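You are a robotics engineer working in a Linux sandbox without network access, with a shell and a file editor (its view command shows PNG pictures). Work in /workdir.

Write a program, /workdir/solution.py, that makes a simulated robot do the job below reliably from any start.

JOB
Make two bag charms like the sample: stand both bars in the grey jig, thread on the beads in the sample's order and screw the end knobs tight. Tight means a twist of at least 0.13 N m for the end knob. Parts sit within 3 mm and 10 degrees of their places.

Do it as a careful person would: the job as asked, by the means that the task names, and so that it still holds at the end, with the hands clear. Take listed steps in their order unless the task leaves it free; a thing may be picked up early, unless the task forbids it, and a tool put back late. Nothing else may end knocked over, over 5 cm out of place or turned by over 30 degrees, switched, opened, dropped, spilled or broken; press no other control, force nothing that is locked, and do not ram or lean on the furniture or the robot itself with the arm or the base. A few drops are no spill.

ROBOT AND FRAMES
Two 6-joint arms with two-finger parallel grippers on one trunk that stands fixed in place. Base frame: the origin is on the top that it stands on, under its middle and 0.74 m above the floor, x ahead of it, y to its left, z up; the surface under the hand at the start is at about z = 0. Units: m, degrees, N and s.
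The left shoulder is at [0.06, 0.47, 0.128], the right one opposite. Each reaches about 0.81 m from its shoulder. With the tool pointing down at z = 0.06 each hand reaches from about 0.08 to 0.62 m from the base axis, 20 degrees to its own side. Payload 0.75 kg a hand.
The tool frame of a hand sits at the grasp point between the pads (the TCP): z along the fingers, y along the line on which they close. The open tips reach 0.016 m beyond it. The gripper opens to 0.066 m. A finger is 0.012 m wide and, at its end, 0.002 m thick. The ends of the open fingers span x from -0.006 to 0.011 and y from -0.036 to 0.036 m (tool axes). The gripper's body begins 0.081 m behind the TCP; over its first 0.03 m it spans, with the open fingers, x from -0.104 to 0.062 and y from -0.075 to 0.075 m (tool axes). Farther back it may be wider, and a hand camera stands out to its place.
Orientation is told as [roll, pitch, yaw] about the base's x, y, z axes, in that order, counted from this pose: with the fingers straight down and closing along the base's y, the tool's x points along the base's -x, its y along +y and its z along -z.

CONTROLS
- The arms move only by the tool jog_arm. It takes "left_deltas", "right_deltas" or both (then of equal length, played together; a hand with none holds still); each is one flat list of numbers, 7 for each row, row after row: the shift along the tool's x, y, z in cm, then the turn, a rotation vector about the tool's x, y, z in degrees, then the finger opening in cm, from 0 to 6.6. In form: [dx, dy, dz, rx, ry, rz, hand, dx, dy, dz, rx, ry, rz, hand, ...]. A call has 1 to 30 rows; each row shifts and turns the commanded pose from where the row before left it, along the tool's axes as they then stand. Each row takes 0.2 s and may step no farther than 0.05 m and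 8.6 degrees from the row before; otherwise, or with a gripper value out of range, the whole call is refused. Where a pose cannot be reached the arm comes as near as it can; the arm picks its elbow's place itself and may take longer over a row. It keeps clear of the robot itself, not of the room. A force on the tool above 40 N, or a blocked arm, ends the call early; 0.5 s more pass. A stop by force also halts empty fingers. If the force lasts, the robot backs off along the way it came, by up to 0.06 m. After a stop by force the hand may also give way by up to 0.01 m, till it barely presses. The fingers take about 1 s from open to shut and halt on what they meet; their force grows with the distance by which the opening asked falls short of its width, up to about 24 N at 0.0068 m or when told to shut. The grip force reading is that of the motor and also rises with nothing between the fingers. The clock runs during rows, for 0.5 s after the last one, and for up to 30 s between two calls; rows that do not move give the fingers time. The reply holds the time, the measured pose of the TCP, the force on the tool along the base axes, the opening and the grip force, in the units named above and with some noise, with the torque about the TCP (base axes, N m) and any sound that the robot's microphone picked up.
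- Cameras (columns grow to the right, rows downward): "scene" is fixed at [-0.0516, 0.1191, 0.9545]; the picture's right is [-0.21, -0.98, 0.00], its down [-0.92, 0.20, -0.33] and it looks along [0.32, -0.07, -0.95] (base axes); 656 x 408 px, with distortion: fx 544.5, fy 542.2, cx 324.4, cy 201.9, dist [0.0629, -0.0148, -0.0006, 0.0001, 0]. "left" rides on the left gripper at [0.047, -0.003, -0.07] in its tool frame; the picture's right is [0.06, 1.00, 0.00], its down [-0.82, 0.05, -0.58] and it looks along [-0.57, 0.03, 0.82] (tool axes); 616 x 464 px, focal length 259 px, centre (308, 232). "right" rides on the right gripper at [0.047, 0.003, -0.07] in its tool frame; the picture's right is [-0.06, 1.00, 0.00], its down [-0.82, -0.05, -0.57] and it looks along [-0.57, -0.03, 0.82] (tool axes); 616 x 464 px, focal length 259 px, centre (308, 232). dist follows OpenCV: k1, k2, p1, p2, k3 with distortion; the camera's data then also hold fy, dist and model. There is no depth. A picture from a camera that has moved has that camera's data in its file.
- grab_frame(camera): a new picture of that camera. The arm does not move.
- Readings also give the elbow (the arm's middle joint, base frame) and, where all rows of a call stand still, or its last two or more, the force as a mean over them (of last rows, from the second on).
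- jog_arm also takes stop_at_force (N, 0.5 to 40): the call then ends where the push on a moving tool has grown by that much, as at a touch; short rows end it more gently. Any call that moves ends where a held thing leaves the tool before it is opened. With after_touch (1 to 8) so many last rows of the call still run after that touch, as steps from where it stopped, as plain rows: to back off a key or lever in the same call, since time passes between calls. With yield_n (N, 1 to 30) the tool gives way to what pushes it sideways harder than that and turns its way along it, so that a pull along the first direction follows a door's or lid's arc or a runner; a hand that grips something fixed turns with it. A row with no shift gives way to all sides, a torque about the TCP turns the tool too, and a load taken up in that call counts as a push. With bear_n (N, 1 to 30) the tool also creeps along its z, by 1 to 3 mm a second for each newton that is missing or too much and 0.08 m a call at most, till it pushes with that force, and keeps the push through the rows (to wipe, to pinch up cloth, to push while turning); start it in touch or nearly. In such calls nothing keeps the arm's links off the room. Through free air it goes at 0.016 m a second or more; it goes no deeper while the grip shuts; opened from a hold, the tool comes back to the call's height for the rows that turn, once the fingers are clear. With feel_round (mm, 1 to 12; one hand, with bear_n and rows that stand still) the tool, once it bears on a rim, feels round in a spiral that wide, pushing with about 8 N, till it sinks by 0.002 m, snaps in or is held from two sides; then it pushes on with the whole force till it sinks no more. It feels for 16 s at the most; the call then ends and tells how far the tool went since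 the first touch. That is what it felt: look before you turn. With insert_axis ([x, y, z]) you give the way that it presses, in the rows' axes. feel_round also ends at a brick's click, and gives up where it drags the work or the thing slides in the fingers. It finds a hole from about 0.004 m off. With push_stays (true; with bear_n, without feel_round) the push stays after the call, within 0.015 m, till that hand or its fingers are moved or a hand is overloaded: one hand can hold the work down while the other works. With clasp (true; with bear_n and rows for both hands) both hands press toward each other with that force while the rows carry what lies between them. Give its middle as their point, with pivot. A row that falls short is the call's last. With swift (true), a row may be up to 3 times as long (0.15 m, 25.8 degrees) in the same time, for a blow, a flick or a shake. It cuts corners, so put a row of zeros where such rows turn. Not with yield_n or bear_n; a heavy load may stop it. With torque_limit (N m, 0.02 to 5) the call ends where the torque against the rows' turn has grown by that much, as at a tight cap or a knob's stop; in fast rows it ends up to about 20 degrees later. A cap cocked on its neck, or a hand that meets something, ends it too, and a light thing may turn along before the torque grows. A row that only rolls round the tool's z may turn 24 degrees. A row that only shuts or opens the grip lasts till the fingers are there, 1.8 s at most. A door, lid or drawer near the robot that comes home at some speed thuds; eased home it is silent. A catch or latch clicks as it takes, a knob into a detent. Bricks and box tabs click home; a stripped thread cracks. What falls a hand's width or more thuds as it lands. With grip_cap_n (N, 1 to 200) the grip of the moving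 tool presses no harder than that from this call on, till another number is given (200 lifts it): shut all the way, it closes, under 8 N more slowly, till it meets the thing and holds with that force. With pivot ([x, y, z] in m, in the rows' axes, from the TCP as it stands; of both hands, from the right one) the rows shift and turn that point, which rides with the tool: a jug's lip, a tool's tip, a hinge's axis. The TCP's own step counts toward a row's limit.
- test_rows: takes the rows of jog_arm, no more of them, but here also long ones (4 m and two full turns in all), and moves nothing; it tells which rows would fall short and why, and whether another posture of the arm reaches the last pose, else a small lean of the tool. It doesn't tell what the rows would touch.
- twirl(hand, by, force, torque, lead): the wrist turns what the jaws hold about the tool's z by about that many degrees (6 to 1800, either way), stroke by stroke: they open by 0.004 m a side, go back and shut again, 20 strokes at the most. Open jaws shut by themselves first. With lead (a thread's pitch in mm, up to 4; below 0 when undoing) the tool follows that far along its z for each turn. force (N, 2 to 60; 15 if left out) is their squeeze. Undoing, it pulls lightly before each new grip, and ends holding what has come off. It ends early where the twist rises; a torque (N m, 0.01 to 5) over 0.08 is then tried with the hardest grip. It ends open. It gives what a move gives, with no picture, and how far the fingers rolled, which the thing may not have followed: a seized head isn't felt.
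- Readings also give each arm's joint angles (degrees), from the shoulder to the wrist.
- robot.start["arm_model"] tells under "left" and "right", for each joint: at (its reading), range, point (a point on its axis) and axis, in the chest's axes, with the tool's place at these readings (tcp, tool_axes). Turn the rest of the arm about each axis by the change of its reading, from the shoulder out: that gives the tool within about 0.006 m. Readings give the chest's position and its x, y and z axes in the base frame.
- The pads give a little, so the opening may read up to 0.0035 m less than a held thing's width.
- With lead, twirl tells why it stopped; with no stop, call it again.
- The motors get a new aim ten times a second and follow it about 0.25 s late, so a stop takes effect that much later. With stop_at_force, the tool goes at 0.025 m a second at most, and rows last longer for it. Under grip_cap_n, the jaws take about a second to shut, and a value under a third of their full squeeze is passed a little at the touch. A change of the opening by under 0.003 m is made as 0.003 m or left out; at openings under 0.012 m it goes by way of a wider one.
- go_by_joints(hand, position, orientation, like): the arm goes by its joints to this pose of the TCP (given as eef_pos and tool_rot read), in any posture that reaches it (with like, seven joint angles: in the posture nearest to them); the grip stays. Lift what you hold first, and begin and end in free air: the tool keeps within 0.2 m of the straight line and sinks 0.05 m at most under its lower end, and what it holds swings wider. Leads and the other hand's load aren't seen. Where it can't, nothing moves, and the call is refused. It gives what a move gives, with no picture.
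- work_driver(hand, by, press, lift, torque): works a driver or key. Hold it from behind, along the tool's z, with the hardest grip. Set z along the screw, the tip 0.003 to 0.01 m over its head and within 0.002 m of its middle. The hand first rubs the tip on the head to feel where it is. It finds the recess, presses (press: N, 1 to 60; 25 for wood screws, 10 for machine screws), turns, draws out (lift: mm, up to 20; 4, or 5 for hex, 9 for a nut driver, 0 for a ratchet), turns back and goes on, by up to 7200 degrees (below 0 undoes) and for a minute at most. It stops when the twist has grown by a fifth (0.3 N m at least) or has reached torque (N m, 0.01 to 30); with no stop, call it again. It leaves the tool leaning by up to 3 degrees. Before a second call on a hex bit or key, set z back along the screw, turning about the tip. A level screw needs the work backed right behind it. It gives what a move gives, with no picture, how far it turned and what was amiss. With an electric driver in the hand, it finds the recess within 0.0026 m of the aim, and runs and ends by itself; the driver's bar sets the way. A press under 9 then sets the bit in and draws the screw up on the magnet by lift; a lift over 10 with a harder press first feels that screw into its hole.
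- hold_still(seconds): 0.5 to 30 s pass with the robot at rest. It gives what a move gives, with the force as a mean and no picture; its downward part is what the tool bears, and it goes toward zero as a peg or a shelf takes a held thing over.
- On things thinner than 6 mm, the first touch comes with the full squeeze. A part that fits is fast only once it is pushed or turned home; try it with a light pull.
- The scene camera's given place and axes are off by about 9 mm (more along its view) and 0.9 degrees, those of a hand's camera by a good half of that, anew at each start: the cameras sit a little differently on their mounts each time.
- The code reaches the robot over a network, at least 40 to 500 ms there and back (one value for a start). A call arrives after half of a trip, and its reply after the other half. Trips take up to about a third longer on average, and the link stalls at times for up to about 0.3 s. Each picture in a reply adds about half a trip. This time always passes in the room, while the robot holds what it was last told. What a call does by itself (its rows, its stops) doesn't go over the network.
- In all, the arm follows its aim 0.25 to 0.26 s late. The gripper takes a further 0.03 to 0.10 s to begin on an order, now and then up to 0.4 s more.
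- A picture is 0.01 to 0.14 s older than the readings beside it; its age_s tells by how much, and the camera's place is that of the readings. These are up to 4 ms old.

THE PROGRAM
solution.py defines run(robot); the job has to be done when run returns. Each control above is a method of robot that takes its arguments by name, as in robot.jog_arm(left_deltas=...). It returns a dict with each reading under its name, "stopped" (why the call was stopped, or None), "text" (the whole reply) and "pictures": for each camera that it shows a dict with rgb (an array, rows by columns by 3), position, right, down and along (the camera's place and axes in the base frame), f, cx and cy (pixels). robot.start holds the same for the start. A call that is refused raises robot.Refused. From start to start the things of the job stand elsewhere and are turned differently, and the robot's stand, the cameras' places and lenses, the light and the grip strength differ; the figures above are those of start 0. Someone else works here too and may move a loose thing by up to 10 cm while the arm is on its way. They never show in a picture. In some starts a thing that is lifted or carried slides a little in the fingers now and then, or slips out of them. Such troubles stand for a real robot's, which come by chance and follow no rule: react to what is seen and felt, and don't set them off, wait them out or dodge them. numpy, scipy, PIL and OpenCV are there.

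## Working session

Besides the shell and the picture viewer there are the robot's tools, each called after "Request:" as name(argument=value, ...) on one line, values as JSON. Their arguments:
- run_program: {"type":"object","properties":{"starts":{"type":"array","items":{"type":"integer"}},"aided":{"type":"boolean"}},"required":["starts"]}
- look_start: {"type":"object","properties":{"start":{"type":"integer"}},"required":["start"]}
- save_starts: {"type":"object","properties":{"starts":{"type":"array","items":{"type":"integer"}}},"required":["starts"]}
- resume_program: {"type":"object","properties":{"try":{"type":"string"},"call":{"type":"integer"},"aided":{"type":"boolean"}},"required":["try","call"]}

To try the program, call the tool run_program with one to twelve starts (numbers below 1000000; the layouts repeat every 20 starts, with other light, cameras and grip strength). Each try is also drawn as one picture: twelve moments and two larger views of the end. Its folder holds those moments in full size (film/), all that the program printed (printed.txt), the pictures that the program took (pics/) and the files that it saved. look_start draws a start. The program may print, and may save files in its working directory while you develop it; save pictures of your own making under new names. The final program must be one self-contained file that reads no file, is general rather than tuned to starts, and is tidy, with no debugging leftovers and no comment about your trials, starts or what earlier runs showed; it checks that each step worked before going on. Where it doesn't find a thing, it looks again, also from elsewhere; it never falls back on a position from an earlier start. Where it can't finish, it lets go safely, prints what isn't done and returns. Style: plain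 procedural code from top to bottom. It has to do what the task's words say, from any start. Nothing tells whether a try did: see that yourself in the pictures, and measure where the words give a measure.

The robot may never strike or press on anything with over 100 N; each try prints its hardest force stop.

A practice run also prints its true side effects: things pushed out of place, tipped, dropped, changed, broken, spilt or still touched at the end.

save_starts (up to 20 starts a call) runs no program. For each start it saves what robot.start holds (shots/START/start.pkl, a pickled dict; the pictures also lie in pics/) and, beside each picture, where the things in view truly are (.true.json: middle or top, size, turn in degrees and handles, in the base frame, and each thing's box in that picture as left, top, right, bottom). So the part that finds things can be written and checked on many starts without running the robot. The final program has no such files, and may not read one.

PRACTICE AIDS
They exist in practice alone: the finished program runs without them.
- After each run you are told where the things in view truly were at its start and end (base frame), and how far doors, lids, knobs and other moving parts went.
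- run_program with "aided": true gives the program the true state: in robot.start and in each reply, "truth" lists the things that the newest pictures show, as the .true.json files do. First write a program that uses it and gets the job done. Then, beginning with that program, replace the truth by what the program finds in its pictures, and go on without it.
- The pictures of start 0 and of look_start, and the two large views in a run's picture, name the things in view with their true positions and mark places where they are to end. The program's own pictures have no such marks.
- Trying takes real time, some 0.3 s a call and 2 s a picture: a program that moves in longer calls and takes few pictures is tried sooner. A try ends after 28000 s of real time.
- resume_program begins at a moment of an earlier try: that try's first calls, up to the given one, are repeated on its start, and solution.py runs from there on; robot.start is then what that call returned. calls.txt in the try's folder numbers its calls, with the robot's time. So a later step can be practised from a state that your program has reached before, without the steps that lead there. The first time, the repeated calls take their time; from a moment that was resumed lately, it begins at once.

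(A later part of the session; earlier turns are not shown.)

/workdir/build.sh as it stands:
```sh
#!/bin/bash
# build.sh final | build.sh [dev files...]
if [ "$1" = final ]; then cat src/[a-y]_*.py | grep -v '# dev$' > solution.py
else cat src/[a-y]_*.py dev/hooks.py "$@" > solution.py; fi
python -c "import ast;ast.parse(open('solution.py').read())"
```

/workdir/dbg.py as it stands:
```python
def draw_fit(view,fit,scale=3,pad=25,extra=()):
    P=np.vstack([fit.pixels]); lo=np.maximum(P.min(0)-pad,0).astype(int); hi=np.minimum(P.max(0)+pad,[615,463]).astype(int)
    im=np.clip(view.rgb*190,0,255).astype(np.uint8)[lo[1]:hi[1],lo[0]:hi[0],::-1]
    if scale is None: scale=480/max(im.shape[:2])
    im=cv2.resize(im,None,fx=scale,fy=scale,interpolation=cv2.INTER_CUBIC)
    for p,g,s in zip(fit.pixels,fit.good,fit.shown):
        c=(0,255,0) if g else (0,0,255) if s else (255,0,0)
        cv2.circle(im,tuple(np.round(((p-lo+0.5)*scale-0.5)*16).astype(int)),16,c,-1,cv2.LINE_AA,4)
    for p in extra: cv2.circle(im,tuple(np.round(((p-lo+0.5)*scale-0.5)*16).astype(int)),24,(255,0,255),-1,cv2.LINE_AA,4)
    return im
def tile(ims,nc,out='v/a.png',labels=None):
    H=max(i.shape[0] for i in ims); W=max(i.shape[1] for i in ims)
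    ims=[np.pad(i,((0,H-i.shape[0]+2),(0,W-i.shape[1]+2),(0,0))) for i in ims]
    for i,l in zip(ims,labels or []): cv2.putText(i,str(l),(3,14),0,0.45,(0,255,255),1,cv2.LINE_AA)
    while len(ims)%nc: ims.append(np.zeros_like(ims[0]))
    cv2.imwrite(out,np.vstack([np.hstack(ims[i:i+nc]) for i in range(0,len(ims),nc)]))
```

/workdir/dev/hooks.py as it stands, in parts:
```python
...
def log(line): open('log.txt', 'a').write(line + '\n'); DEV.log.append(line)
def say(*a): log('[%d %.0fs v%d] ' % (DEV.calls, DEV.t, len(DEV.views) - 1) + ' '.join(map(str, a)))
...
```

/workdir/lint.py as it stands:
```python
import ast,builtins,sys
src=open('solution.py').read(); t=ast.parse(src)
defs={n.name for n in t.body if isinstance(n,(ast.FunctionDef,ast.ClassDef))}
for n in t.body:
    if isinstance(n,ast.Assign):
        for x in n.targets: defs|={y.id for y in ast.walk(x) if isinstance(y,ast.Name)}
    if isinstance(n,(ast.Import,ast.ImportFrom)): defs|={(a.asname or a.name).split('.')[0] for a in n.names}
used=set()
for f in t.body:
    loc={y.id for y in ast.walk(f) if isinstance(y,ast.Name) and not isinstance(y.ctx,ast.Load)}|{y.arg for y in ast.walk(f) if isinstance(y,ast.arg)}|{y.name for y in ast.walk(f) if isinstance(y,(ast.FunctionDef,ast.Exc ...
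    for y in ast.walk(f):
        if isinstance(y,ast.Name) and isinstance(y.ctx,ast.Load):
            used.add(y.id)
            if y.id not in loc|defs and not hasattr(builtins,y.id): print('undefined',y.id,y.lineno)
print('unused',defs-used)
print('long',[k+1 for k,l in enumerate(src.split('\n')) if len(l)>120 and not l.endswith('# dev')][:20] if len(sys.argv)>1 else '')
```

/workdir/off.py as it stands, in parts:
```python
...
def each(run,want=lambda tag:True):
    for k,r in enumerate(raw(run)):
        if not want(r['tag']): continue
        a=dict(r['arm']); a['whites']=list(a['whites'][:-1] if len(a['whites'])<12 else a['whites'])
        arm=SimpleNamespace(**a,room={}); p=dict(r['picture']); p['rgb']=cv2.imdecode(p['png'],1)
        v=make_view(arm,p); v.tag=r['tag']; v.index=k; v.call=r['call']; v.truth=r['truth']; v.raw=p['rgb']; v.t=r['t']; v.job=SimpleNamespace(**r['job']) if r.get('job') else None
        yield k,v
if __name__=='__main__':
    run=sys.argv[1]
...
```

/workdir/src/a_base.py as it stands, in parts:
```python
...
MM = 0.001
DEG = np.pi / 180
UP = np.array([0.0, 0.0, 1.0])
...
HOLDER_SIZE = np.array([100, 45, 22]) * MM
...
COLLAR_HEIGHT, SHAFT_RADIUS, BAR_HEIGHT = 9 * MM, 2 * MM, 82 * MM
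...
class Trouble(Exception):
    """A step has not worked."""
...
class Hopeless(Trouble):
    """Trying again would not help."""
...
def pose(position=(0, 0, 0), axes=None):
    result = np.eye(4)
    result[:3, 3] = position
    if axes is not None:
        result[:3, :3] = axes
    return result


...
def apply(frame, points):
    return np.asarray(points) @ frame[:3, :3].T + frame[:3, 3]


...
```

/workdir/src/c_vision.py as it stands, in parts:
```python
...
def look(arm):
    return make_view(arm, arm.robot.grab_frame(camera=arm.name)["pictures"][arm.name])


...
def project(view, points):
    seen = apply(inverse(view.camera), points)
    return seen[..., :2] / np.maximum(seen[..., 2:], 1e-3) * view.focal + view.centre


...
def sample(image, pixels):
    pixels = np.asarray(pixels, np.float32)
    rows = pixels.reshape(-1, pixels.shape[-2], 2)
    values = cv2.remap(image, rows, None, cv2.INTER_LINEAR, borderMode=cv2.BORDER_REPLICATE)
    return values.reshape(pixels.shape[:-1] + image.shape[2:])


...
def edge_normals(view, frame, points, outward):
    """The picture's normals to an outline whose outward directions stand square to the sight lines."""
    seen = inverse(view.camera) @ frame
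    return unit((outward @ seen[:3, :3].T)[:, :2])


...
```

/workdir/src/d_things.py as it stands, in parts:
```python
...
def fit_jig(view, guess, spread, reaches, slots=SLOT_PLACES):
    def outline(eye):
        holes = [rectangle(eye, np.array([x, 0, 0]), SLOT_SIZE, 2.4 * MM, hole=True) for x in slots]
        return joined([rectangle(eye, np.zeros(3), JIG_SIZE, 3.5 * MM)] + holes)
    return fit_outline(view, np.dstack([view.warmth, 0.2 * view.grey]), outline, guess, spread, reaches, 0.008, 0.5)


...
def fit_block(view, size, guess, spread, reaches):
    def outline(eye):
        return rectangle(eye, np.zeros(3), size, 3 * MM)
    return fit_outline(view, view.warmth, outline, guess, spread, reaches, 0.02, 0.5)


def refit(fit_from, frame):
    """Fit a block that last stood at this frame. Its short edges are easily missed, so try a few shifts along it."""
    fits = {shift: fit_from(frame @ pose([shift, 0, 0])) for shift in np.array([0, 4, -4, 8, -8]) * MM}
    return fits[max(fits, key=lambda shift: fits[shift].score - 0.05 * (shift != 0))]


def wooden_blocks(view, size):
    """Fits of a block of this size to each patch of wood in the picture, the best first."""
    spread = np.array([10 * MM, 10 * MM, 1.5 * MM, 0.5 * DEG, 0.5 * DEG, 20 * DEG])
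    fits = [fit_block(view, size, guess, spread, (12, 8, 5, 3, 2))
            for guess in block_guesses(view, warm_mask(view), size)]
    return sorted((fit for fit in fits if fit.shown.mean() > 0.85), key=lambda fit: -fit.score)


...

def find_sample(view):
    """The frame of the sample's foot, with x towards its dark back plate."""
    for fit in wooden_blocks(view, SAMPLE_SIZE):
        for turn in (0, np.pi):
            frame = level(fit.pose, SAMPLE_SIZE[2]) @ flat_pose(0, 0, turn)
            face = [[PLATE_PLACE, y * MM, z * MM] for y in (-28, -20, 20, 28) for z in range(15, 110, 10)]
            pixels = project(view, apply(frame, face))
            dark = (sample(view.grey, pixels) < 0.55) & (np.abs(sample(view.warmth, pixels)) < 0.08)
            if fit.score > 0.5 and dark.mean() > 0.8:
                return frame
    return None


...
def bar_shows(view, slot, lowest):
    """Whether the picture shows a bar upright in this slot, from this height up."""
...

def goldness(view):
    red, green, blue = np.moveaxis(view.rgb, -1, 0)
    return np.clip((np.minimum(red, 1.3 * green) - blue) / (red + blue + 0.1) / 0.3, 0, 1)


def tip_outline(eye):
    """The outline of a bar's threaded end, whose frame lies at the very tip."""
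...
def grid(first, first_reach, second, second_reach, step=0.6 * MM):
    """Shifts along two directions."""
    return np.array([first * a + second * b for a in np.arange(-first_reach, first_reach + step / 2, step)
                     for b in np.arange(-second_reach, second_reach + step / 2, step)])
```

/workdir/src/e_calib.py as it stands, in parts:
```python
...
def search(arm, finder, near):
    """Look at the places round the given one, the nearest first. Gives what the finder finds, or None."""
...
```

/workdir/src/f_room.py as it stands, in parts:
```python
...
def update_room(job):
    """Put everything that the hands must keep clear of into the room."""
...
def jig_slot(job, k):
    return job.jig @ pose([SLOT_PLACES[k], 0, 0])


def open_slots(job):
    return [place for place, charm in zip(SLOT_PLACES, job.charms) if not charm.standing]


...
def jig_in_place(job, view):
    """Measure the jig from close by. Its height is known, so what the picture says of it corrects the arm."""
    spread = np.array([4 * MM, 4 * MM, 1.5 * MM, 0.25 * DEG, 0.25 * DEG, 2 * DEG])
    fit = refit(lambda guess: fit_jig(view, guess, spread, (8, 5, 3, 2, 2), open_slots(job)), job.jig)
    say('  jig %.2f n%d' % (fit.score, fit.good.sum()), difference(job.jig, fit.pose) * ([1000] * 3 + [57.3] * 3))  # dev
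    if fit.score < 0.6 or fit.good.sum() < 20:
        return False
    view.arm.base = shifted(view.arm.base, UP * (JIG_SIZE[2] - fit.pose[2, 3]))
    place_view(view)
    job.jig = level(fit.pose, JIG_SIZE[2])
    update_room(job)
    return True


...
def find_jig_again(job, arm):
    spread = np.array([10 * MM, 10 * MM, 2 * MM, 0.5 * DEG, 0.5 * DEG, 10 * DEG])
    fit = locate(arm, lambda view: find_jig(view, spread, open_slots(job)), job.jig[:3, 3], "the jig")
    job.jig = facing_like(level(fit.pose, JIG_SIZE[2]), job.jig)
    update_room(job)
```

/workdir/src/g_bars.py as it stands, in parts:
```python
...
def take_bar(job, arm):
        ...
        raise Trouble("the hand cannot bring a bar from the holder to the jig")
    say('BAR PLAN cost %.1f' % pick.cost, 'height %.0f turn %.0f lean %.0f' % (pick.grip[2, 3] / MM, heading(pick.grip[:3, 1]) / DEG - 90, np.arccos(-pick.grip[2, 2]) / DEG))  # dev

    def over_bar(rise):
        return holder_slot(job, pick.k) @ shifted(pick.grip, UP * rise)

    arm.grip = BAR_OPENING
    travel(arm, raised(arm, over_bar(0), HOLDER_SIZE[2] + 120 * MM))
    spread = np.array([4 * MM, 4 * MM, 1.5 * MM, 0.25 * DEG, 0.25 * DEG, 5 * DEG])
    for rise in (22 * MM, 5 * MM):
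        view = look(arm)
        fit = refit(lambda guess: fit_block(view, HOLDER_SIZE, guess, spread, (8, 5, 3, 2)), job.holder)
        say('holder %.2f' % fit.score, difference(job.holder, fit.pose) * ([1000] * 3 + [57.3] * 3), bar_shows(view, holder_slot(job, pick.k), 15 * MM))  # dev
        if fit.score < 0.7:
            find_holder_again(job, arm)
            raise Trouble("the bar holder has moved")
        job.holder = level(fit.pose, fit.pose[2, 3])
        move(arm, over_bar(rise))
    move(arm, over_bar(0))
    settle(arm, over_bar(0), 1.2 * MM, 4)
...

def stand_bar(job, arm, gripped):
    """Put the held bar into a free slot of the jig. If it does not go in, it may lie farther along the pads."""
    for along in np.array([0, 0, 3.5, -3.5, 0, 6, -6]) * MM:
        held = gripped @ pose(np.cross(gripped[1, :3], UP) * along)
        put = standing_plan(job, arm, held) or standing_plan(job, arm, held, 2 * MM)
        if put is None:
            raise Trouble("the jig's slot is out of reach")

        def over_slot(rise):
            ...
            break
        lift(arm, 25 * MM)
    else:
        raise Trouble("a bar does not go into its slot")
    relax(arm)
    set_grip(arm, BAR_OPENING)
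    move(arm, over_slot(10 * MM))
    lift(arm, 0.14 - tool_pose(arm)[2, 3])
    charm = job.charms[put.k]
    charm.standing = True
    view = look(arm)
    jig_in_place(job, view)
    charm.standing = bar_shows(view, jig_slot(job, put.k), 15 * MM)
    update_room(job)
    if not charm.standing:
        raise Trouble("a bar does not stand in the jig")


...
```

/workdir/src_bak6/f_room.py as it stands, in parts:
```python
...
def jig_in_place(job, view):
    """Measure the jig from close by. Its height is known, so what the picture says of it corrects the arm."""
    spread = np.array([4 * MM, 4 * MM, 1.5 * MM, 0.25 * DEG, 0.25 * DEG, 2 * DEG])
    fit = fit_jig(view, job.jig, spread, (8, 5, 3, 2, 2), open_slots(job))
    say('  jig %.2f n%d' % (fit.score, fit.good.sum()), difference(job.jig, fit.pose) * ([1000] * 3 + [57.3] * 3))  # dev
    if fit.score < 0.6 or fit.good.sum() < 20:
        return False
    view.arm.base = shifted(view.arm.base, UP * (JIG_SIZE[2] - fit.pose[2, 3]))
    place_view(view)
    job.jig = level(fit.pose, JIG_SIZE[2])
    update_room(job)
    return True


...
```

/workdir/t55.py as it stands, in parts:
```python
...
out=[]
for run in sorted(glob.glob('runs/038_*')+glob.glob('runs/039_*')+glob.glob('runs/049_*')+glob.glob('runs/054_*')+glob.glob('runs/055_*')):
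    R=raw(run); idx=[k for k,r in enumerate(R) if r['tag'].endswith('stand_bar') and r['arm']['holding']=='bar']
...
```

View /workdir/v/a.png

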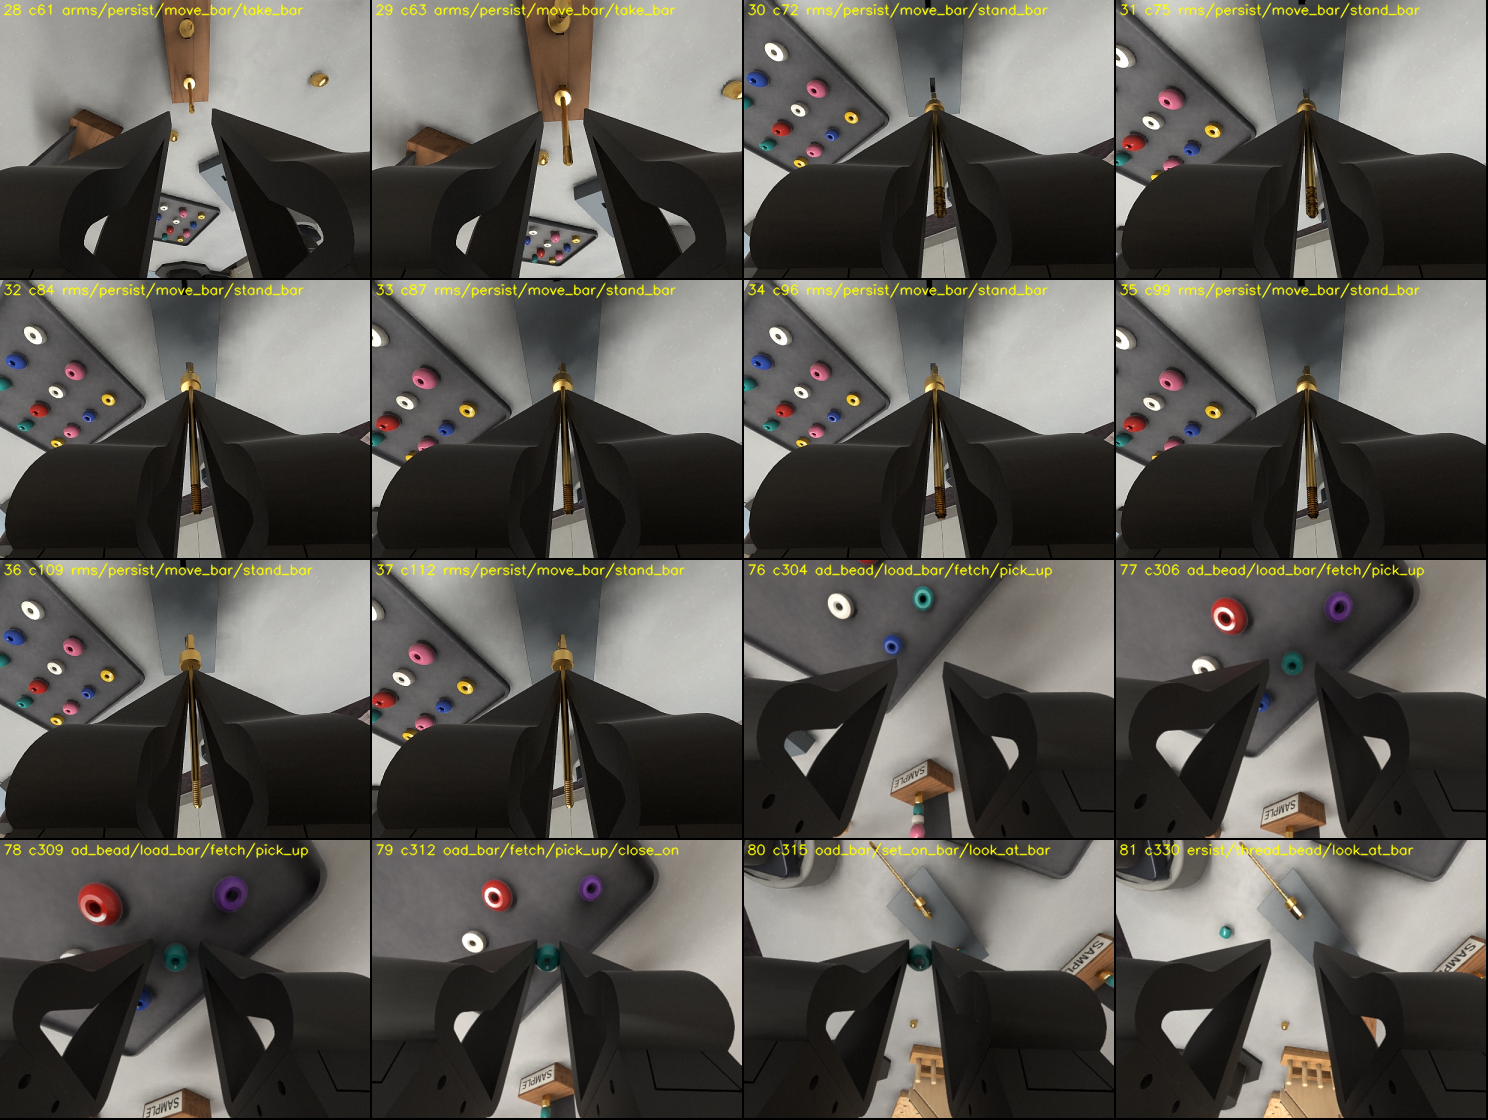

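```bash
cd /workdir && cat > t61.py <<'EOF'
import glob,re
for f in sorted(glob.glob('runs/05[56]_*/log.txt'))+sorted(glob.glob('runs/04[89]_*/log.txt'))+sorted(glob.glob('runs/05[0-3]_*/log.txt')):
    L=open(f).read().split('\n')
    for i,l in enumerate(L):
        if ']  in miss' in l:
            J=[x for x in L[max(0,i-3):i] if ' jig ' in x][-2:]
            nxt=[x for x in L[i+1:i+5] if 'bar in' in x][:1]; aft=[x for x in L[i+1:i+6] if ' jig ' in x][:1]
            num=lambda s: re.findall(r'-?\d+\.\d*',s[s.index('[',1):])
            plan=[x for x in L[:i] if 'BAR PLAN' in x][-1:]
            felt=any('stopped' in x for x in L[i+1:i+2]) or float(num(l)[2])>2.5
            print(f[5:16],re.search(r'v\d+',l).group(),plan[0][plan[0].index('height')+7:].replace('turn ','').replace('lean ','') if plan else '','dx',[num(j)[0] for j in J],'after',[num(j)[0] for j in aft],'in',num(l)[:3],'end',[num(x)[:3] for x in nxt],'FELT'*felt)
EOF
python t61.py | tr -d "'[]," | cut -c1-150 | head -70; python t61.py | wc -l;  python t61.py | grep -c FELT
```

```text
055_start45 v31 41 0 0 dx -0.21 -0.4 after 0.24 in 0.36 -1.21 3.52 end 3. 0.58 -1.99 FELT
055_start45 v36 41 0 0 dx 0.13 -0.26 after 0.57 in 0.47 0.09 -0.14 end 0.57 0.5 -0.86 
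055_start47 v31 41 0 0 dx -0.3 -0.09 after 0.19 in -0.61 0.43 2.4 end -0.84 -0.49 0.48 
055_start47 v36 41 0 0 dx 0.13 -0.13 after 0.24 in 0.18 1.48 4.46 end -0.71 -0.96 -0.64 FELT
055_start51 v31 41 0 15 dx -0.86 0.18 after -0.45 in -0.29 0.82 -3.63 end 0.25 0.17 0.53 
055_start51 v36 41 0 0 dx 0.44 -0.04 after -0.28 in -0.15 -0.12 2.52 end 2.59 1.07 -1.13 FELT
055_start53 v31 41 -180 0 dx -0.1 -0.19 after 0.49 in 0.24 1.47 1.87 end 0.4 0.67 -0.15 
055_start53 v36 41 -150 0 dx -0.43 0.07 after 0.83 in 0.02 -0.17 0.39 end 0.05 -0.08 -0.26 
055_start54 v31 41 0 0 dx -0.24 0.1 after -0.2 in -0.35 1.29 4.03 end 2.49 -1.82 -1.22 FELT
055_start54 v36 41 0 0 dx 0.2 -0.01 after -0.06 in 0.34 0.37 1.5 end 0.18 0.22 -0.12 
055_start56 v32 41 0 0 dx -0.44 -0.45 after 0.5 in 1.05 -0.68 0.41 end 0.73 -0.04 0.28 
055_start56 v37 41 0 0 dx 0.05 -0.05 after 0.04 in -0.1 -0.57 -0.25 end 0.1 -0.9 0.36 
055_start57 v31 41 0 0 dx 0.25 0.01 after -0.07 in 0.45 -0.41 1.7 end 0.55 -0.2 -0.4 
055_start57 v36 41 0 0 dx 0.22 0.08 after 0.16 in -0.02 -0.4 -2.23 end 0.37 -0.11 -0.15 
055_start58 v31 41 0 0 dx 0.4 -0.74 after -0.07 in 1.89 0.3 2.88 end 2.88 0.14 -0.65 FELT
055_start58 v36 41 0 0 dx 1.22 -0.35 after -0.38 in 0.53 0.14 1.15 end 0.15 0.74 -0.99 
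055_start59 v31 41 0 0 dx -0.36 -0.04 after 0.02 in -0.11 -0.01 0.86 end 0.59 -0.11 0.79 
055_start59 v36 41 -180 0 dx -0. 0.1 after -0.16 in 1.63 -2.33 4.17 end 1.71 0.87 -1. FELT
055_start60 v31 41 0 0 dx -0.09 0.03 after -0.08 in -0.87 0.79 0.1 end -0.95 0.17 1.34 
055_start60 v36 41 0 0 dx -0.07 -0.03 after -0.09 in -0.23 1.74 2.41 end -1.41 0.64 -0.27 
055_start61 v31 41 0 0 dx -0.17 0.18 after 0.08 in -0.99 0.62 -0.59 end -1.08 0.86 -1.19 
055_start61 v36 41 0 0 dx -0.45 -0.04 after 0.02 in -2.18 1.04 -0.15 end -1.75 1.2 0.58 
055_start62 v31 41 -180 0 dx -0.38 0.16 after -0.02 in 0.93 -1.48 4.83 end -0.38 -0.25 0.31 FELT
055_start62 v36 55 0 0 dx 0.38 -0.19 after 0.46 in 1.23 -0.8 4.13 end 1. -0.13 13.29 FELT
055_start62 v38 55 0 0 dx 0.46 -0.42 after 0.28 in 0.35 -2.08 2.86 end 3.29 -3.61 6.59 FELT
056_start47 v31 41 0 0 dx -0.33 -0.13 after 0.11 in 0.76 -1.08 2.06 end -0.64 -0.36 0.33 
056_start47 v36 41 0 0 dx 0.13 -0.13 after -0.04 in -1.02 -0.59 0.8 end -0.99 -0.41 0.78 
056_start51 v31 41 0 15 dx -1.32 0.48 after -0.19 in 0.21 0.72 -4.68 end 0.38 0.06 -0.75 
056_start51 v36 41 0 0 dx 0.23 -0.07 after -0.1 in -0.15 -0.28 0.82 end -0.28 0.02 -0.89 
056_start58 v31 41 0 0 dx -0.12 -0.08 after -0.34 in -0.02 0.92 -3.54 end 0.06 0.58 1.76 
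056_start58 v36 41 0 0 dx 1.12 -0.3 after 0.08 in 1.34 -0.19 3.44 end 1.68 0.36 0.13 FELT
056_start62 v31 41 -180 0 dx -0.1 -7.97 after 3.58 in 1.74 -1.78 3.94 end -11.31 -10.16 13.76 FELT
056_start62 v33 41 -180 0 dx 3.58 4.41 after 0.08 in 0.78 0.1 1.28 end -0.53 0.12 -2.21 
056_start62 v38 55 0 0 dx 0.22 -0.25 after 0.36 in -0.12 -0.04 -0.54 end -0.27 -0.46 -1.12 
056_start63 v31 41 0 0 dx -0.52 0.05 after -0.29 in 0.2 0.46 -0.34 end 0.39 1.11 0.53 
056_start63 v36 41 0 0 dx 0.32 -0.19 after 0.3 in 1.04 -2.15 4.41 end 0.23 1.19 -0.68 FELT
056_start64 v31 41 0 0 dx -0.13 -2.28 after 2.12 in 2.09 -1.09 3.79 end 4.92 -0.2 12.75 FELT
056_start64 v33 41 0 0 dx 2.12 -0.29 after 0.41 in 0.94 -0.77 2.56 end 4.03 -0.22 11. FELT
056_start64 v35 41 0 0 dx 0.41 -4.69 after 4.58 in -0.06 0.41 1.25 end 9.86 -0.63 8.05 
056_start64 v37 41 0 0 dx 4.58 -0.91 after 0.87 in -0.28 -0.27 0.22 end 4.69 -0.88 4.26 
056_start64 v42 41 0 0 dx 0.62 -0.24 after -0.06 in 0.11 -0.16 0.45 end 0.9 -0.43 -0.33 
056_start65 v31 41 0 0 dx -0.14 -0.16 after 0.05 in 1.19 -0.19 0.79 end 0.14 -0.5 -0.28 
056_start65 v36 41 0 0 dx 0.52 -0.15 after 0.15 in 0.11 -0.71 0.9 end 0.1 -1.01 -0.73 
056_start66 v31 41 0 0 dx -0.18 0.34 after -0.37 in -0.86 0.12 0.31 end -0.55 -0.29 1.37 
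056_start66 v36 41 0 0 dx 0.01 -0.16 after 0.52 in -0.2 -0.95 1.46 end -0.09 -0.78 -0.12 
056_start67 v31 41 0 0 dx -0.4 -3.31 after 3.1 in -1.81 -0.57 4.03 end -9.47 1.49 14.48 FELT
056_start67 v33 41 0 0 dx 3.1 0.13 after 0.1 in -1.79 -0.16 0.66 end -0.96 -1.14 -0.44 
056_start67 v38 41 0 0 dx -0.01 0.04 after 0.25 in -0.31 -0.19 3.29 end -1.16 -0.91 -0.43 FELT
056_start68 v31 41 0 0 dx -0. -0.05 after 0.21 in -0.23 0.04 1.54 end 0.12 -0.39 -0.97 
056_start68 v36 41 0 0 dx 0.38 -0.35 after 0.38 in -0.51 0.07 -0.27 end -0.14 -0.48 0. 
056_start69 v31 41 0 0 dx 0.56 7.39 after -7.69 in 0.99 0.22 4.48 end 0.83 1.23 12.08 FELT
056_start69 v33 41 0 0 dx -7.69 -0.33 after -0.99 in -0.03 -0.6 1.2 end 2.49 0.14 3.9 
056_start69 v38 41 0 0 dx 1.72 -0.19 after 0.17 in -0.73 0.34 1.89 end -0.55 0.76 -0. 
056_start70 v31 41 0 0 dx -0.18 -0.05 after 0.68 in -0.1 -0.06 0.38 end 0.05 -0.23 1.48 
056_start70 v36 41 0 0 dx -0.55 -0.16 after 0.34 in 0.03 -0.22 0.3 end -0.21 -0.18 0.33 
049_start45 v31  dx -0.54 0.12 after 0.01 in -0.34 -0.38 0.73 end 0.34 0.66 -0.24 
049_start45 v36  dx 0.43 -0.17 after 0.46 in -0.09 -0.15 0.58 end 0.23 0.31 -1.02 
049_start46 v31  dx -0.34 0.01 after 0.17 in -0.84 -0.47 0.65 end -0.13 -0.5 0.75 
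049_start46 v36  dx -0.23 0.16 after 0.02 in 0.07 0.18 0.45 end -0.2 0.06 -0.33 
049_start47 v31  dx -0.19 -0.12 after -0.16 in -0.15 0.09 1.79 end -1.52 0.21 3.42 
049_start47 v36  dx 0.12 0.01 after 0.19 in -0.85 -0.26 -0.04 end -0.72 -0.25 2.44 
049_start48 v31  dx -0.13 0.02 after -0.12 in -0.5 -0.21 -0.2 end -0.75 -0.15 -0.25 
049_start48 v36  dx -0.15 0.3 after 0.27 in 0.18 -0.03 1.52 end -0.71 -0.3 0.02 
049_start49 v31  dx -0.21 0.14 after 0.11 in -0.3 0.43 -1.16 end 0.38 0.7 -0.47 
049_start49 v36  dx 0.34 -0.16 after -0.25 in 0.23 1.29 2.21 end 2.56 -0.25 4.97 
049_start50 v31  dx -1.04 0.25 after -0.13 in -0.52 0.2 0.37 end 0.44 -0.08 0.47 
049_start50 v36  dx 0.39 -0.14 after 0.54 in 1.32 -0.79 4.49 end 0.41 0.19 -0.3 FELT
049_start51 v31  dx -0.74 -0.06 after 0.26 in 0.66 0.65 -1.17 end 0.3 0.25 -0.08 
049_start52 v32  dx -0.01 -0.11 after -0.01 in 0.23 -0.1 -0.79 end 0.35 -0.18 -0.21 
049_start52 v37  dx -0.01 0.07 after 0.1 in 2.36 -0.91 4.27 end 1.55 0.45 -0.45 FELT
78
19
```

```bash
cd /workdir && python off.py 056_start64 4 0.7 37-43 48; python t61.py | tr -d "'[]," | cut -c1-150 | tail -8
```

```text
049_start53 v31  dx 0.15 -0.15 after 0.1 in 0.23 0.33 0.7 end 0.78 0.38 -0.6 
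049_start53 v36  dx -0.2 -0.01 after 0.02 in -0.15 -0.25 0.51 end 0.5 0.41 -1.3 
049_start54 v31  dx 0.09 -0.68 after 0.41 in 0.53 1.04 -0.24 end 0.86 0.27 0.24 
049_start54 v36  dx -0.04 0.2 after -0.23 in -0.52 -0.04 1.37 end 0.17 -0.05 -0.44 
049_start55 v31  dx -0.06 -0.09 after 0.48 in -0.43 0.65 -0.58 end -0.06 1.04 0.28 
049_start55 v36  dx -0.24 0.2 after -0.23 in -0.73 0.56 1.41 end -0.2 0.71 0.28 
049_start56 v32  dx -0.47 0.13 after -0.17 in 0.04 -0.43 0.85 end 0.77 -0.58 -0.65 
049_start56 v37  dx 0.45 -0.13 after 0.54 in -0.26 -0.46 1. end 0.5 -0.3 0.08 
```

View /workdir/v/a.png

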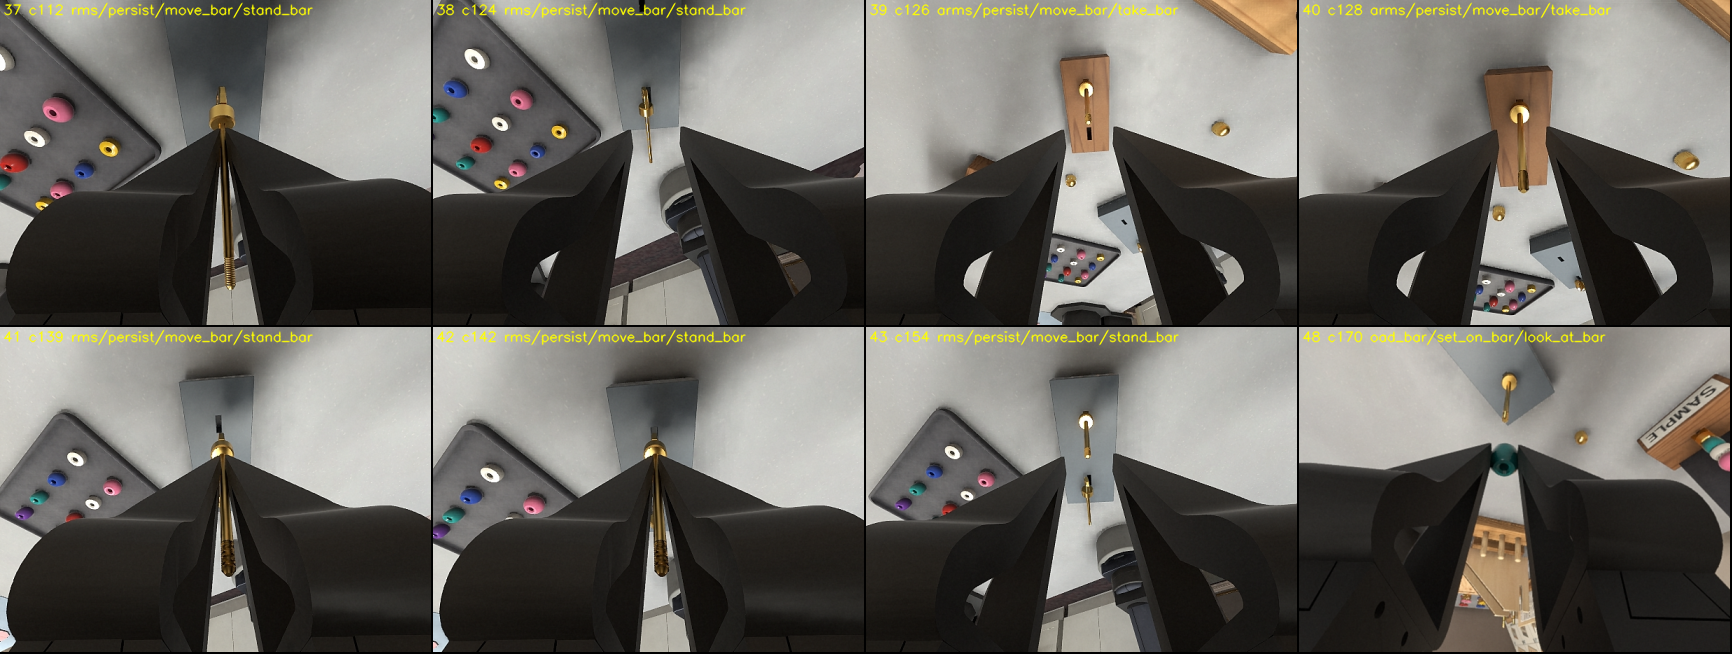

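```bash
cd /workdir && python - <<'EOF'
def sub(f, a, b):
    s = open(f).read(); assert s.count(a) == 1, (f, a, s.count(a)); open(f, 'w').write(s.replace(a, b))
def cut(f, a, b):
    s = open(f).read(); i = s.index(a); j = s.index(b, i); open(f, 'w').write(s[:i] + s[j:])
sub('src/f_room.py', 'fit = refit(lambda guess: fit_jig(view, guess, spread, (8, 5, 3, 2, 2), open_slots(job)), job.jig)', 'fit = fit_jig(view, job.jig, spread, (8, 5, 3, 2, 2), open_slots(job))')
cut('src/d_things.py', 'def refit(', 'def wooden_blocks(')
sub('src/d_things.py', 'def find_sample(', '''def refit_holder(view, holder):
    """Measure the holder from close by. A shift along its length is easily missed, so a few are tried."""
    spread = np.array([4 * MM, 4 * MM, 1.5 * MM, 0.25 * DEG, 0.25 * DEG, 5 * DEG])
    fits = [fit_block(view, HOLDER_SIZE, holder @ pose([shift * MM, 0, 0]), spread, (8, 5, 3, 2))
            for shift in (0, 4, -4, 8, -8)]
    best = max(fits, key=lambda fit: fit.score)
    return best if best.score > max(fits[0].score + 0.1, 0.9) else fits[0]


def find_sample(''')
sub('src/g_bars.py', 'fit = refit(lambda guess: fit_block(view, HOLDER_SIZE, guess, spread, (8, 5, 3, 2)), job.holder)', 'fit = refit_holder(view, job.holder)')
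sub('src/g_bars.py', '    spread = np.array([4 * MM, 4 * MM, 1.5 * MM, 0.25 * DEG, 0.25 * DEG, 5 * DEG])\n', '')
EOF
cat > t62.py <<'EOF'
import sys; sys.argv=['x']; exec(open('off.py').read().split("if __name__")[0])
for run in sorted(glob.glob('runs/05[456]_*'))+sorted(glob.glob('runs/049_*')):
    out=[]; prev=None
    for k,v in each(run,lambda t:t.endswith('stand_bar')):
        if v.grip<0.01: continue
        j=v.job; kk=min(range(2),key=lambda k:np.linalg.norm(jig_slot(j,k)[:2,3]-v.tool[:2,3])); slot=jig_slot(j,kk)
        pts=[[x*MM,y*MM,4*MM] for x in(-2,0,2) for y in(-5.5,-4.5,4.5,5.5)]
        w=sample(v.warmth,project(v,apply(slot,pts))); g=sample(v.grey,project(v,apply(slot,pts)))
        tip=apply(slot,UP*BAR_HEIGHT)
        shifts = grid(np.eye(3)[0], 5 * MM, np.eye(3)[1], 5 * MM, 0.2 * MM)
        points, outward = tip_outline(v.camera[:3, 3] - tip); normals = 1.2 * edge_normals(v, pose(tip), points, outward)
        pixels = project(v, tip + points + shifts[:, None]); image = goldness(v)
        sc = np.mean(sample(image, pixels - normals) - sample(image, pixels + normals), axis=1)
        out.append('v%d w%.2f/%.2f tip %.2f %.1f'%(k,np.mean(w>0.05),np.mean((w>0.05)|(g>0.95)),sc.max(),np.linalg.norm(shifts[sc.argmax()])/MM))
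    print(run[5:],' | '.join(out))
EOF
timeout 550 python t62.py
```

```text
054_start42 v19 w1.00/1.00 tip 0.74 1.3 | v24 w1.00/1.00 tip 0.66 0.6
054_start47 v19 w1.00/1.00 tip 0.67 0.3 | v24 w1.00/1.00 tip 0.73 0.4
054_start49 v19 w1.00/1.00 tip 0.76 0.4 | v24 w1.00/1.00 tip 0.75 0.3
054_start51 v19 w1.00/1.00 tip 0.72 0.3 | v24 w1.00/1.00 tip 0.74 0.7
054_start53 v19 w1.00/1.00 tip 0.71 0.4 | v24 w1.00/1.00 tip 0.72 0.3
054_start58 v20 w1.00/1.00 tip 0.62 0.4 | v25 w1.00/1.00 tip 0.73 1.0
055_start45 v32 w1.00/1.00 tip 0.63 1.2 | v37 w1.00/1.00 tip 0.74 0.6
055_start47 v32 w1.00/1.00 tip 0.68 1.4 | v37 w1.00/1.00 tip 0.69 0.4
055_start51 v32 w0.83/1.00 tip 0.74 0.2 | v37 w0.67/0.92 tip 0.75 1.6
055_start53 v32 w1.00/1.00 tip 0.67 0.6 | v37 w1.00/1.00 tip 0.68 0.3
055_start54 v32 w1.00/1.00 tip 0.56 0.4 | v37 w1.00/1.00 tip 0.70 2.0
055_start56 v33 w1.00/1.00 tip 0.65 0.2 | v38 w1.00/1.00 tip 0.61 1.1
055_start57 v32 w1.00/1.00 tip 0.67 0.7 | v37 w1.00/1.00 tip 0.57 0.3
055_start58 v32 w1.00/1.00 tip 0.77 0.4 | v37 w1.00/1.00 tip 0.82 0.2
055_start59 v32 w0.83/1.00 tip 0.85 0.3 | v37 w0.83/1.00 tip 0.82 0.0
055_start60 v32 w1.00/1.00 tip 0.68 0.8 | v37 w1.00/1.00 tip 0.56 1.0
055_start61 v32 w1.00/1.00 tip 0.74 0.6 | v37 w1.00/1.00 tip 0.74 0.4
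055_start62 v32 w0.67/1.00 tip 0.76 0.4 | v39 w0.50/0.50 tip 0.79 6.2
056_start47 v32 w1.00/1.00 tip 0.71 2.0 | v37 w1.00/1.00 tip 0.71 1.7
056_start51 v32 w0.83/1.00 tip 0.72 0.3 | v37 w1.00/1.00 tip 0.71 2.2
056_start58 v32 w1.00/1.00 tip 0.78 0.3 | v37 w1.00/1.00 tip 0.79 0.6
056_start62 v34 w0.58/1.00 tip 0.75 0.2 | v39 w0.58/1.00 tip 0.74 0.4
056_start63 v32 w0.67/1.00 tip 0.79 0.8 | v37 w0.67/1.00 tip 0.87 0.6
056_start64 v38 w0.50/0.50 tip 0.33 1.8 | v43 w0.17/1.00 tip 0.72 2.1
056_start65 v32 w0.58/1.00 tip 0.77 0.2 | v37 w0.67/1.00 tip 0.81 0.4
056_start66 v32 w0.92/1.00 tip 0.80 0.4 | v37 w1.00/1.00 tip 0.82 1.1
056_start67 v34 w0.33/1.00 tip 0.73 0.6 | v39 w0.50/1.00 tip 0.69 0.2
056_start68 v32 w0.33/1.00 tip 0.73 1.4 | v37 w0.17/1.00 tip 0.73 1.6
056_start69 v34 w1.00/1.00 tip 0.67 0.8 | v39 w1.00/1.00 tip 0.68 0.6
056_start70 v32 w1.00/1.00 tip 0.76 0.4 | v37 w0.67/1.00 tip 0.66 1.0
049_start45 v32 w1.00/1.00 tip 0.67 2.3 | v37 w1.00/1.00 tip 0.78 0.6
049_start46 v32 w1.00/1.00 tip 0.70 2.1 | v37 w1.00/1.00 tip 0.69 0.4
049_start47 v32 w1.00/1.00 tip 0.70 1.0 | v37 w1.00/1.00 tip 0.78 0.6
049_start48 v32 w1.00/1.00 tip 0.79 1.0 | v37 w0.92/1.00 tip 0.72 1.0
049_start49 v32 w1.00/1.00 tip 0.66 1.0 | v37 w1.00/1.00 tip 0.71 0.4
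049_start50 v32 w1.00/1.00 tip 0.78 0.6 | v37 w0.83/1.00 tip 0.71 0.6
049_start51 v32 w0.92/1.00 tip 0.65 2.0
049_start52 v33 w1.00/1.00 tip 0.76 0.7 | v38 w1.00/1.00 tip 0.81 0.6
049_start53 v32 w1.00/1.00 tip 0.67 0.6 | v37 w1.00/1.00 tip 0.57 0.6
049_start54 v32 w1.00/1.00 tip 0.72 0.7 | v37 w1.00/1.00 tip 0.57 0.3
049_start55 v32 w1.00/1.00 tip 0.65 1.0 | v37 w1.00/1.00 tip 0.51 0.6
049_start56 v33 w1.00/1.00 tip 0.65 0.9 | v38 w1.00/1.00 tip 0.67 0.6
```

```bash
cd /workdir && python - <<'EOF'
def sub(f, a, b):
    s = open(f).read(); assert s.count(a) == 1, (f, a, s.count(a)); open(f, 'w').write(s.replace(a, b))
sub('src/d_things.py', 'def goldness(', '''def collar_shows(view, slot):
    """Whether the picture shows a bar's collar, golden or gleaming, on both sides of this slot."""
    points = np.array([[x, y, 4] for x in (-2, 0, 2) for y in (-5.5, -4.5, 4.5, 5.5)]) * MM
    pixels = project(view, apply(slot, points))
    return np.mean((sample(view.warmth, pixels) > 0.05) | (sample(view.grey, pixels) > 0.95)) > 0.7


def goldness(''')
sub('src/g_bars.py', '''    charm = job.charms[put.k]
    charm.standing = True
    view = look(arm)
    jig_in_place(job, view)
    charm.standing = bar_shows(view, jig_slot(job, put.k), 15 * MM)
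    update_room(job)
    if not charm.standing:
        raise Trouble("a bar does not stand in the jig")
''', '''    check_bar(job, arm, put.k)


def check_bar(job, arm, k):
    """Give up unless the bar is seen to stand in its slot, from here or else from higher up."""
    job.charms[k].standing = True
    update_room(job)
    for again in (False, True):
        if again:
            find_jig_again(job, arm)
        view = look(arm)
        jig_in_place(job, view)
        if bar_shows(view, jig_slot(job, k), 15 * MM) and collar_shows(view, jig_slot(job, k)):
            return
        say('TROUBLE bar not seen')  # dev
    job.charms[k].standing = False
    raise Hopeless("a bar does not stand in the jig")
''')
EOF
./build.sh && python lint.py 1; grep -h -B7 -A3 "NOT PICKED" runs/056_start6[4679]/log.txt | cut -c1-150
```

```text
unused {'restore', 'extra', 'traceback', 'time', 'truth', 'dev_drop'}
long [1806, 1815, 1819, 1821, 1823, 1836, 1837, 1841, 1855, 1872]
[206 318s v54]  at -12.0 miss out/side/up [-0.36  0.15 -2.13] rot [-0.2  0.   0. ] Fz 1.5 w 15.4
[207 319s v54]  at -19.0 miss out/side/up [ 0.19  0.19 -0.42] rot [-0.2 -0.1  0. ] Fz 4.2 w 15.4
[212 324s v55]   jig 0.94 n60 [-0.3  -0.13  0.07  0.    0.01 -0.04]
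[212 324s v55] THREADED white 1.00
[212 324s v55]   chose cost 1.52 room 12 {'yaw': -127, 'lean': 12}
[212 324s v55]   chose cost 1.43 room 11 {'yaw': -53, 'lean': 12}
[214 328s v56]    pink fit 0.09 c0.00 s0.17 [-2.39  2.71 -0.12] 
[214 328s v56] NOT PICKED pink
[216 331s v57]   chose cost 1.52 room 12 {'yaw': -127, 'lean': 12}
[216 331s v57]   chose cost 1.56 room 11 {'yaw': 2, 'lean': 12}
[218 336s v58]    pink fit 1.00 c0.82 s0.85 [-0.43  0.48  0.79] 
--
[197 314s v55]  at -12.0 miss out/side/up [0.03 0.12 1.23] rot [ 0.  -0.1  0.2] Fz 4.1 w 17.7
[198 315s v55]  at -19.0 miss out/side/up [ 0.45  0.22 -0.77] rot [ 0.  -0.2 -0.3] Fz 3.5 w 17.7
[203 320s v56]   jig 0.78 n60 [0.31 0.3  0.71 0.01 0.02 0.22]
[203 320s v56] THREADED pink 1.00
[203 320s v56]   chose cost 0.08 room 16 {'yaw': -71, 'lean': 0}
[203 320s v56]   chose cost 0.46 room 12 {'yaw': -102, 'lean': 0}
[205 324s v57]    yellow fit 0.20 c0.00 s0.24 [11.69 -2.93 -0.46] 
[205 324s v57] NOT PICKED yellow
[207 327s v58]   chose cost 0.00 room 26 {'yaw': -53, 'lean': 0}
[207 327s v58]   chose cost 0.48 room 12 {'yaw': -102, 'lean': 0}
[209 330s v59]    yellow fit 1.00 c0.95 s0.95 [-1.03  0.15  0.21] 
--
[347 495s v86]  at -19.0 miss out/side/up [ 0.31 -0.65  0.58] rot [ 0.1 -0.2 -0.1] Fz 4.2 w 17.8
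[352 500s v87]   jig 0.97 n94 [-0.28 -0.    0.36  0.    0.05 -0.04]
[352 500s v87] THREADED pink 1.00
[352 500s v87]   chose cost 0.00 room 37 {'yaw': -38, 'lean': 0}
[354 504s v88]    yellow fit 1.00 c0.96 s0.93 [ 0.3   0.33 -0.5 ] 
[354 504s v88]       dz -0.0 size dz -0.5
[356 506s v89]    yellow fit 0.25 c0.00 s0.22 [-4.4   5.3  -0.43] 
[357 508s v89] NOT PICKED yellow
[359 510s v90]   chose cost 1.02 room 9 {'yaw': 28, 'lean': 0}
[361 516s v91]    yellow fit 1.00 c0.95 s0.94 [-1.16  0.39 -0.93] 
[361 516s v91]       dz -0.0 size dz -0.9
--
[185 238s v51]   jig 0.84 n96 [-0.19 -0.25  0.19  0.11 -0.12 -0.09]
[185 238s v51] THREADED white 1.00
[185 238s v51]   chose cost 1.50 room 10 {'yaw': -37, 'lean': 12}
[185 238s v51]   chose cost 1.37 room 11 {'yaw': -37, 'lean': 12}
[187 241s v52]    pink fit 1.00 c1.00 s0.87 [3.07 3.82 0.43] 
[187 241s v52]       dz 0.0 size dz 0.4
[189 242s v53]    pink fit 0.09 c0.00 s0.19 [ 6.03  4.37 -0.29] 
[190 243s v53] NOT PICKED pink
[192 246s v54]   chose cost 1.56 room 10 {'yaw': -82, 'lean': 12}
[192 246s v54]   chose cost 1.90 room 10 {'yaw': -132, 'lean': 12}
[194 249s v55]    pink fit 1.00 c1.00 s0.85 [-0.68  0.85  0.82] 
```

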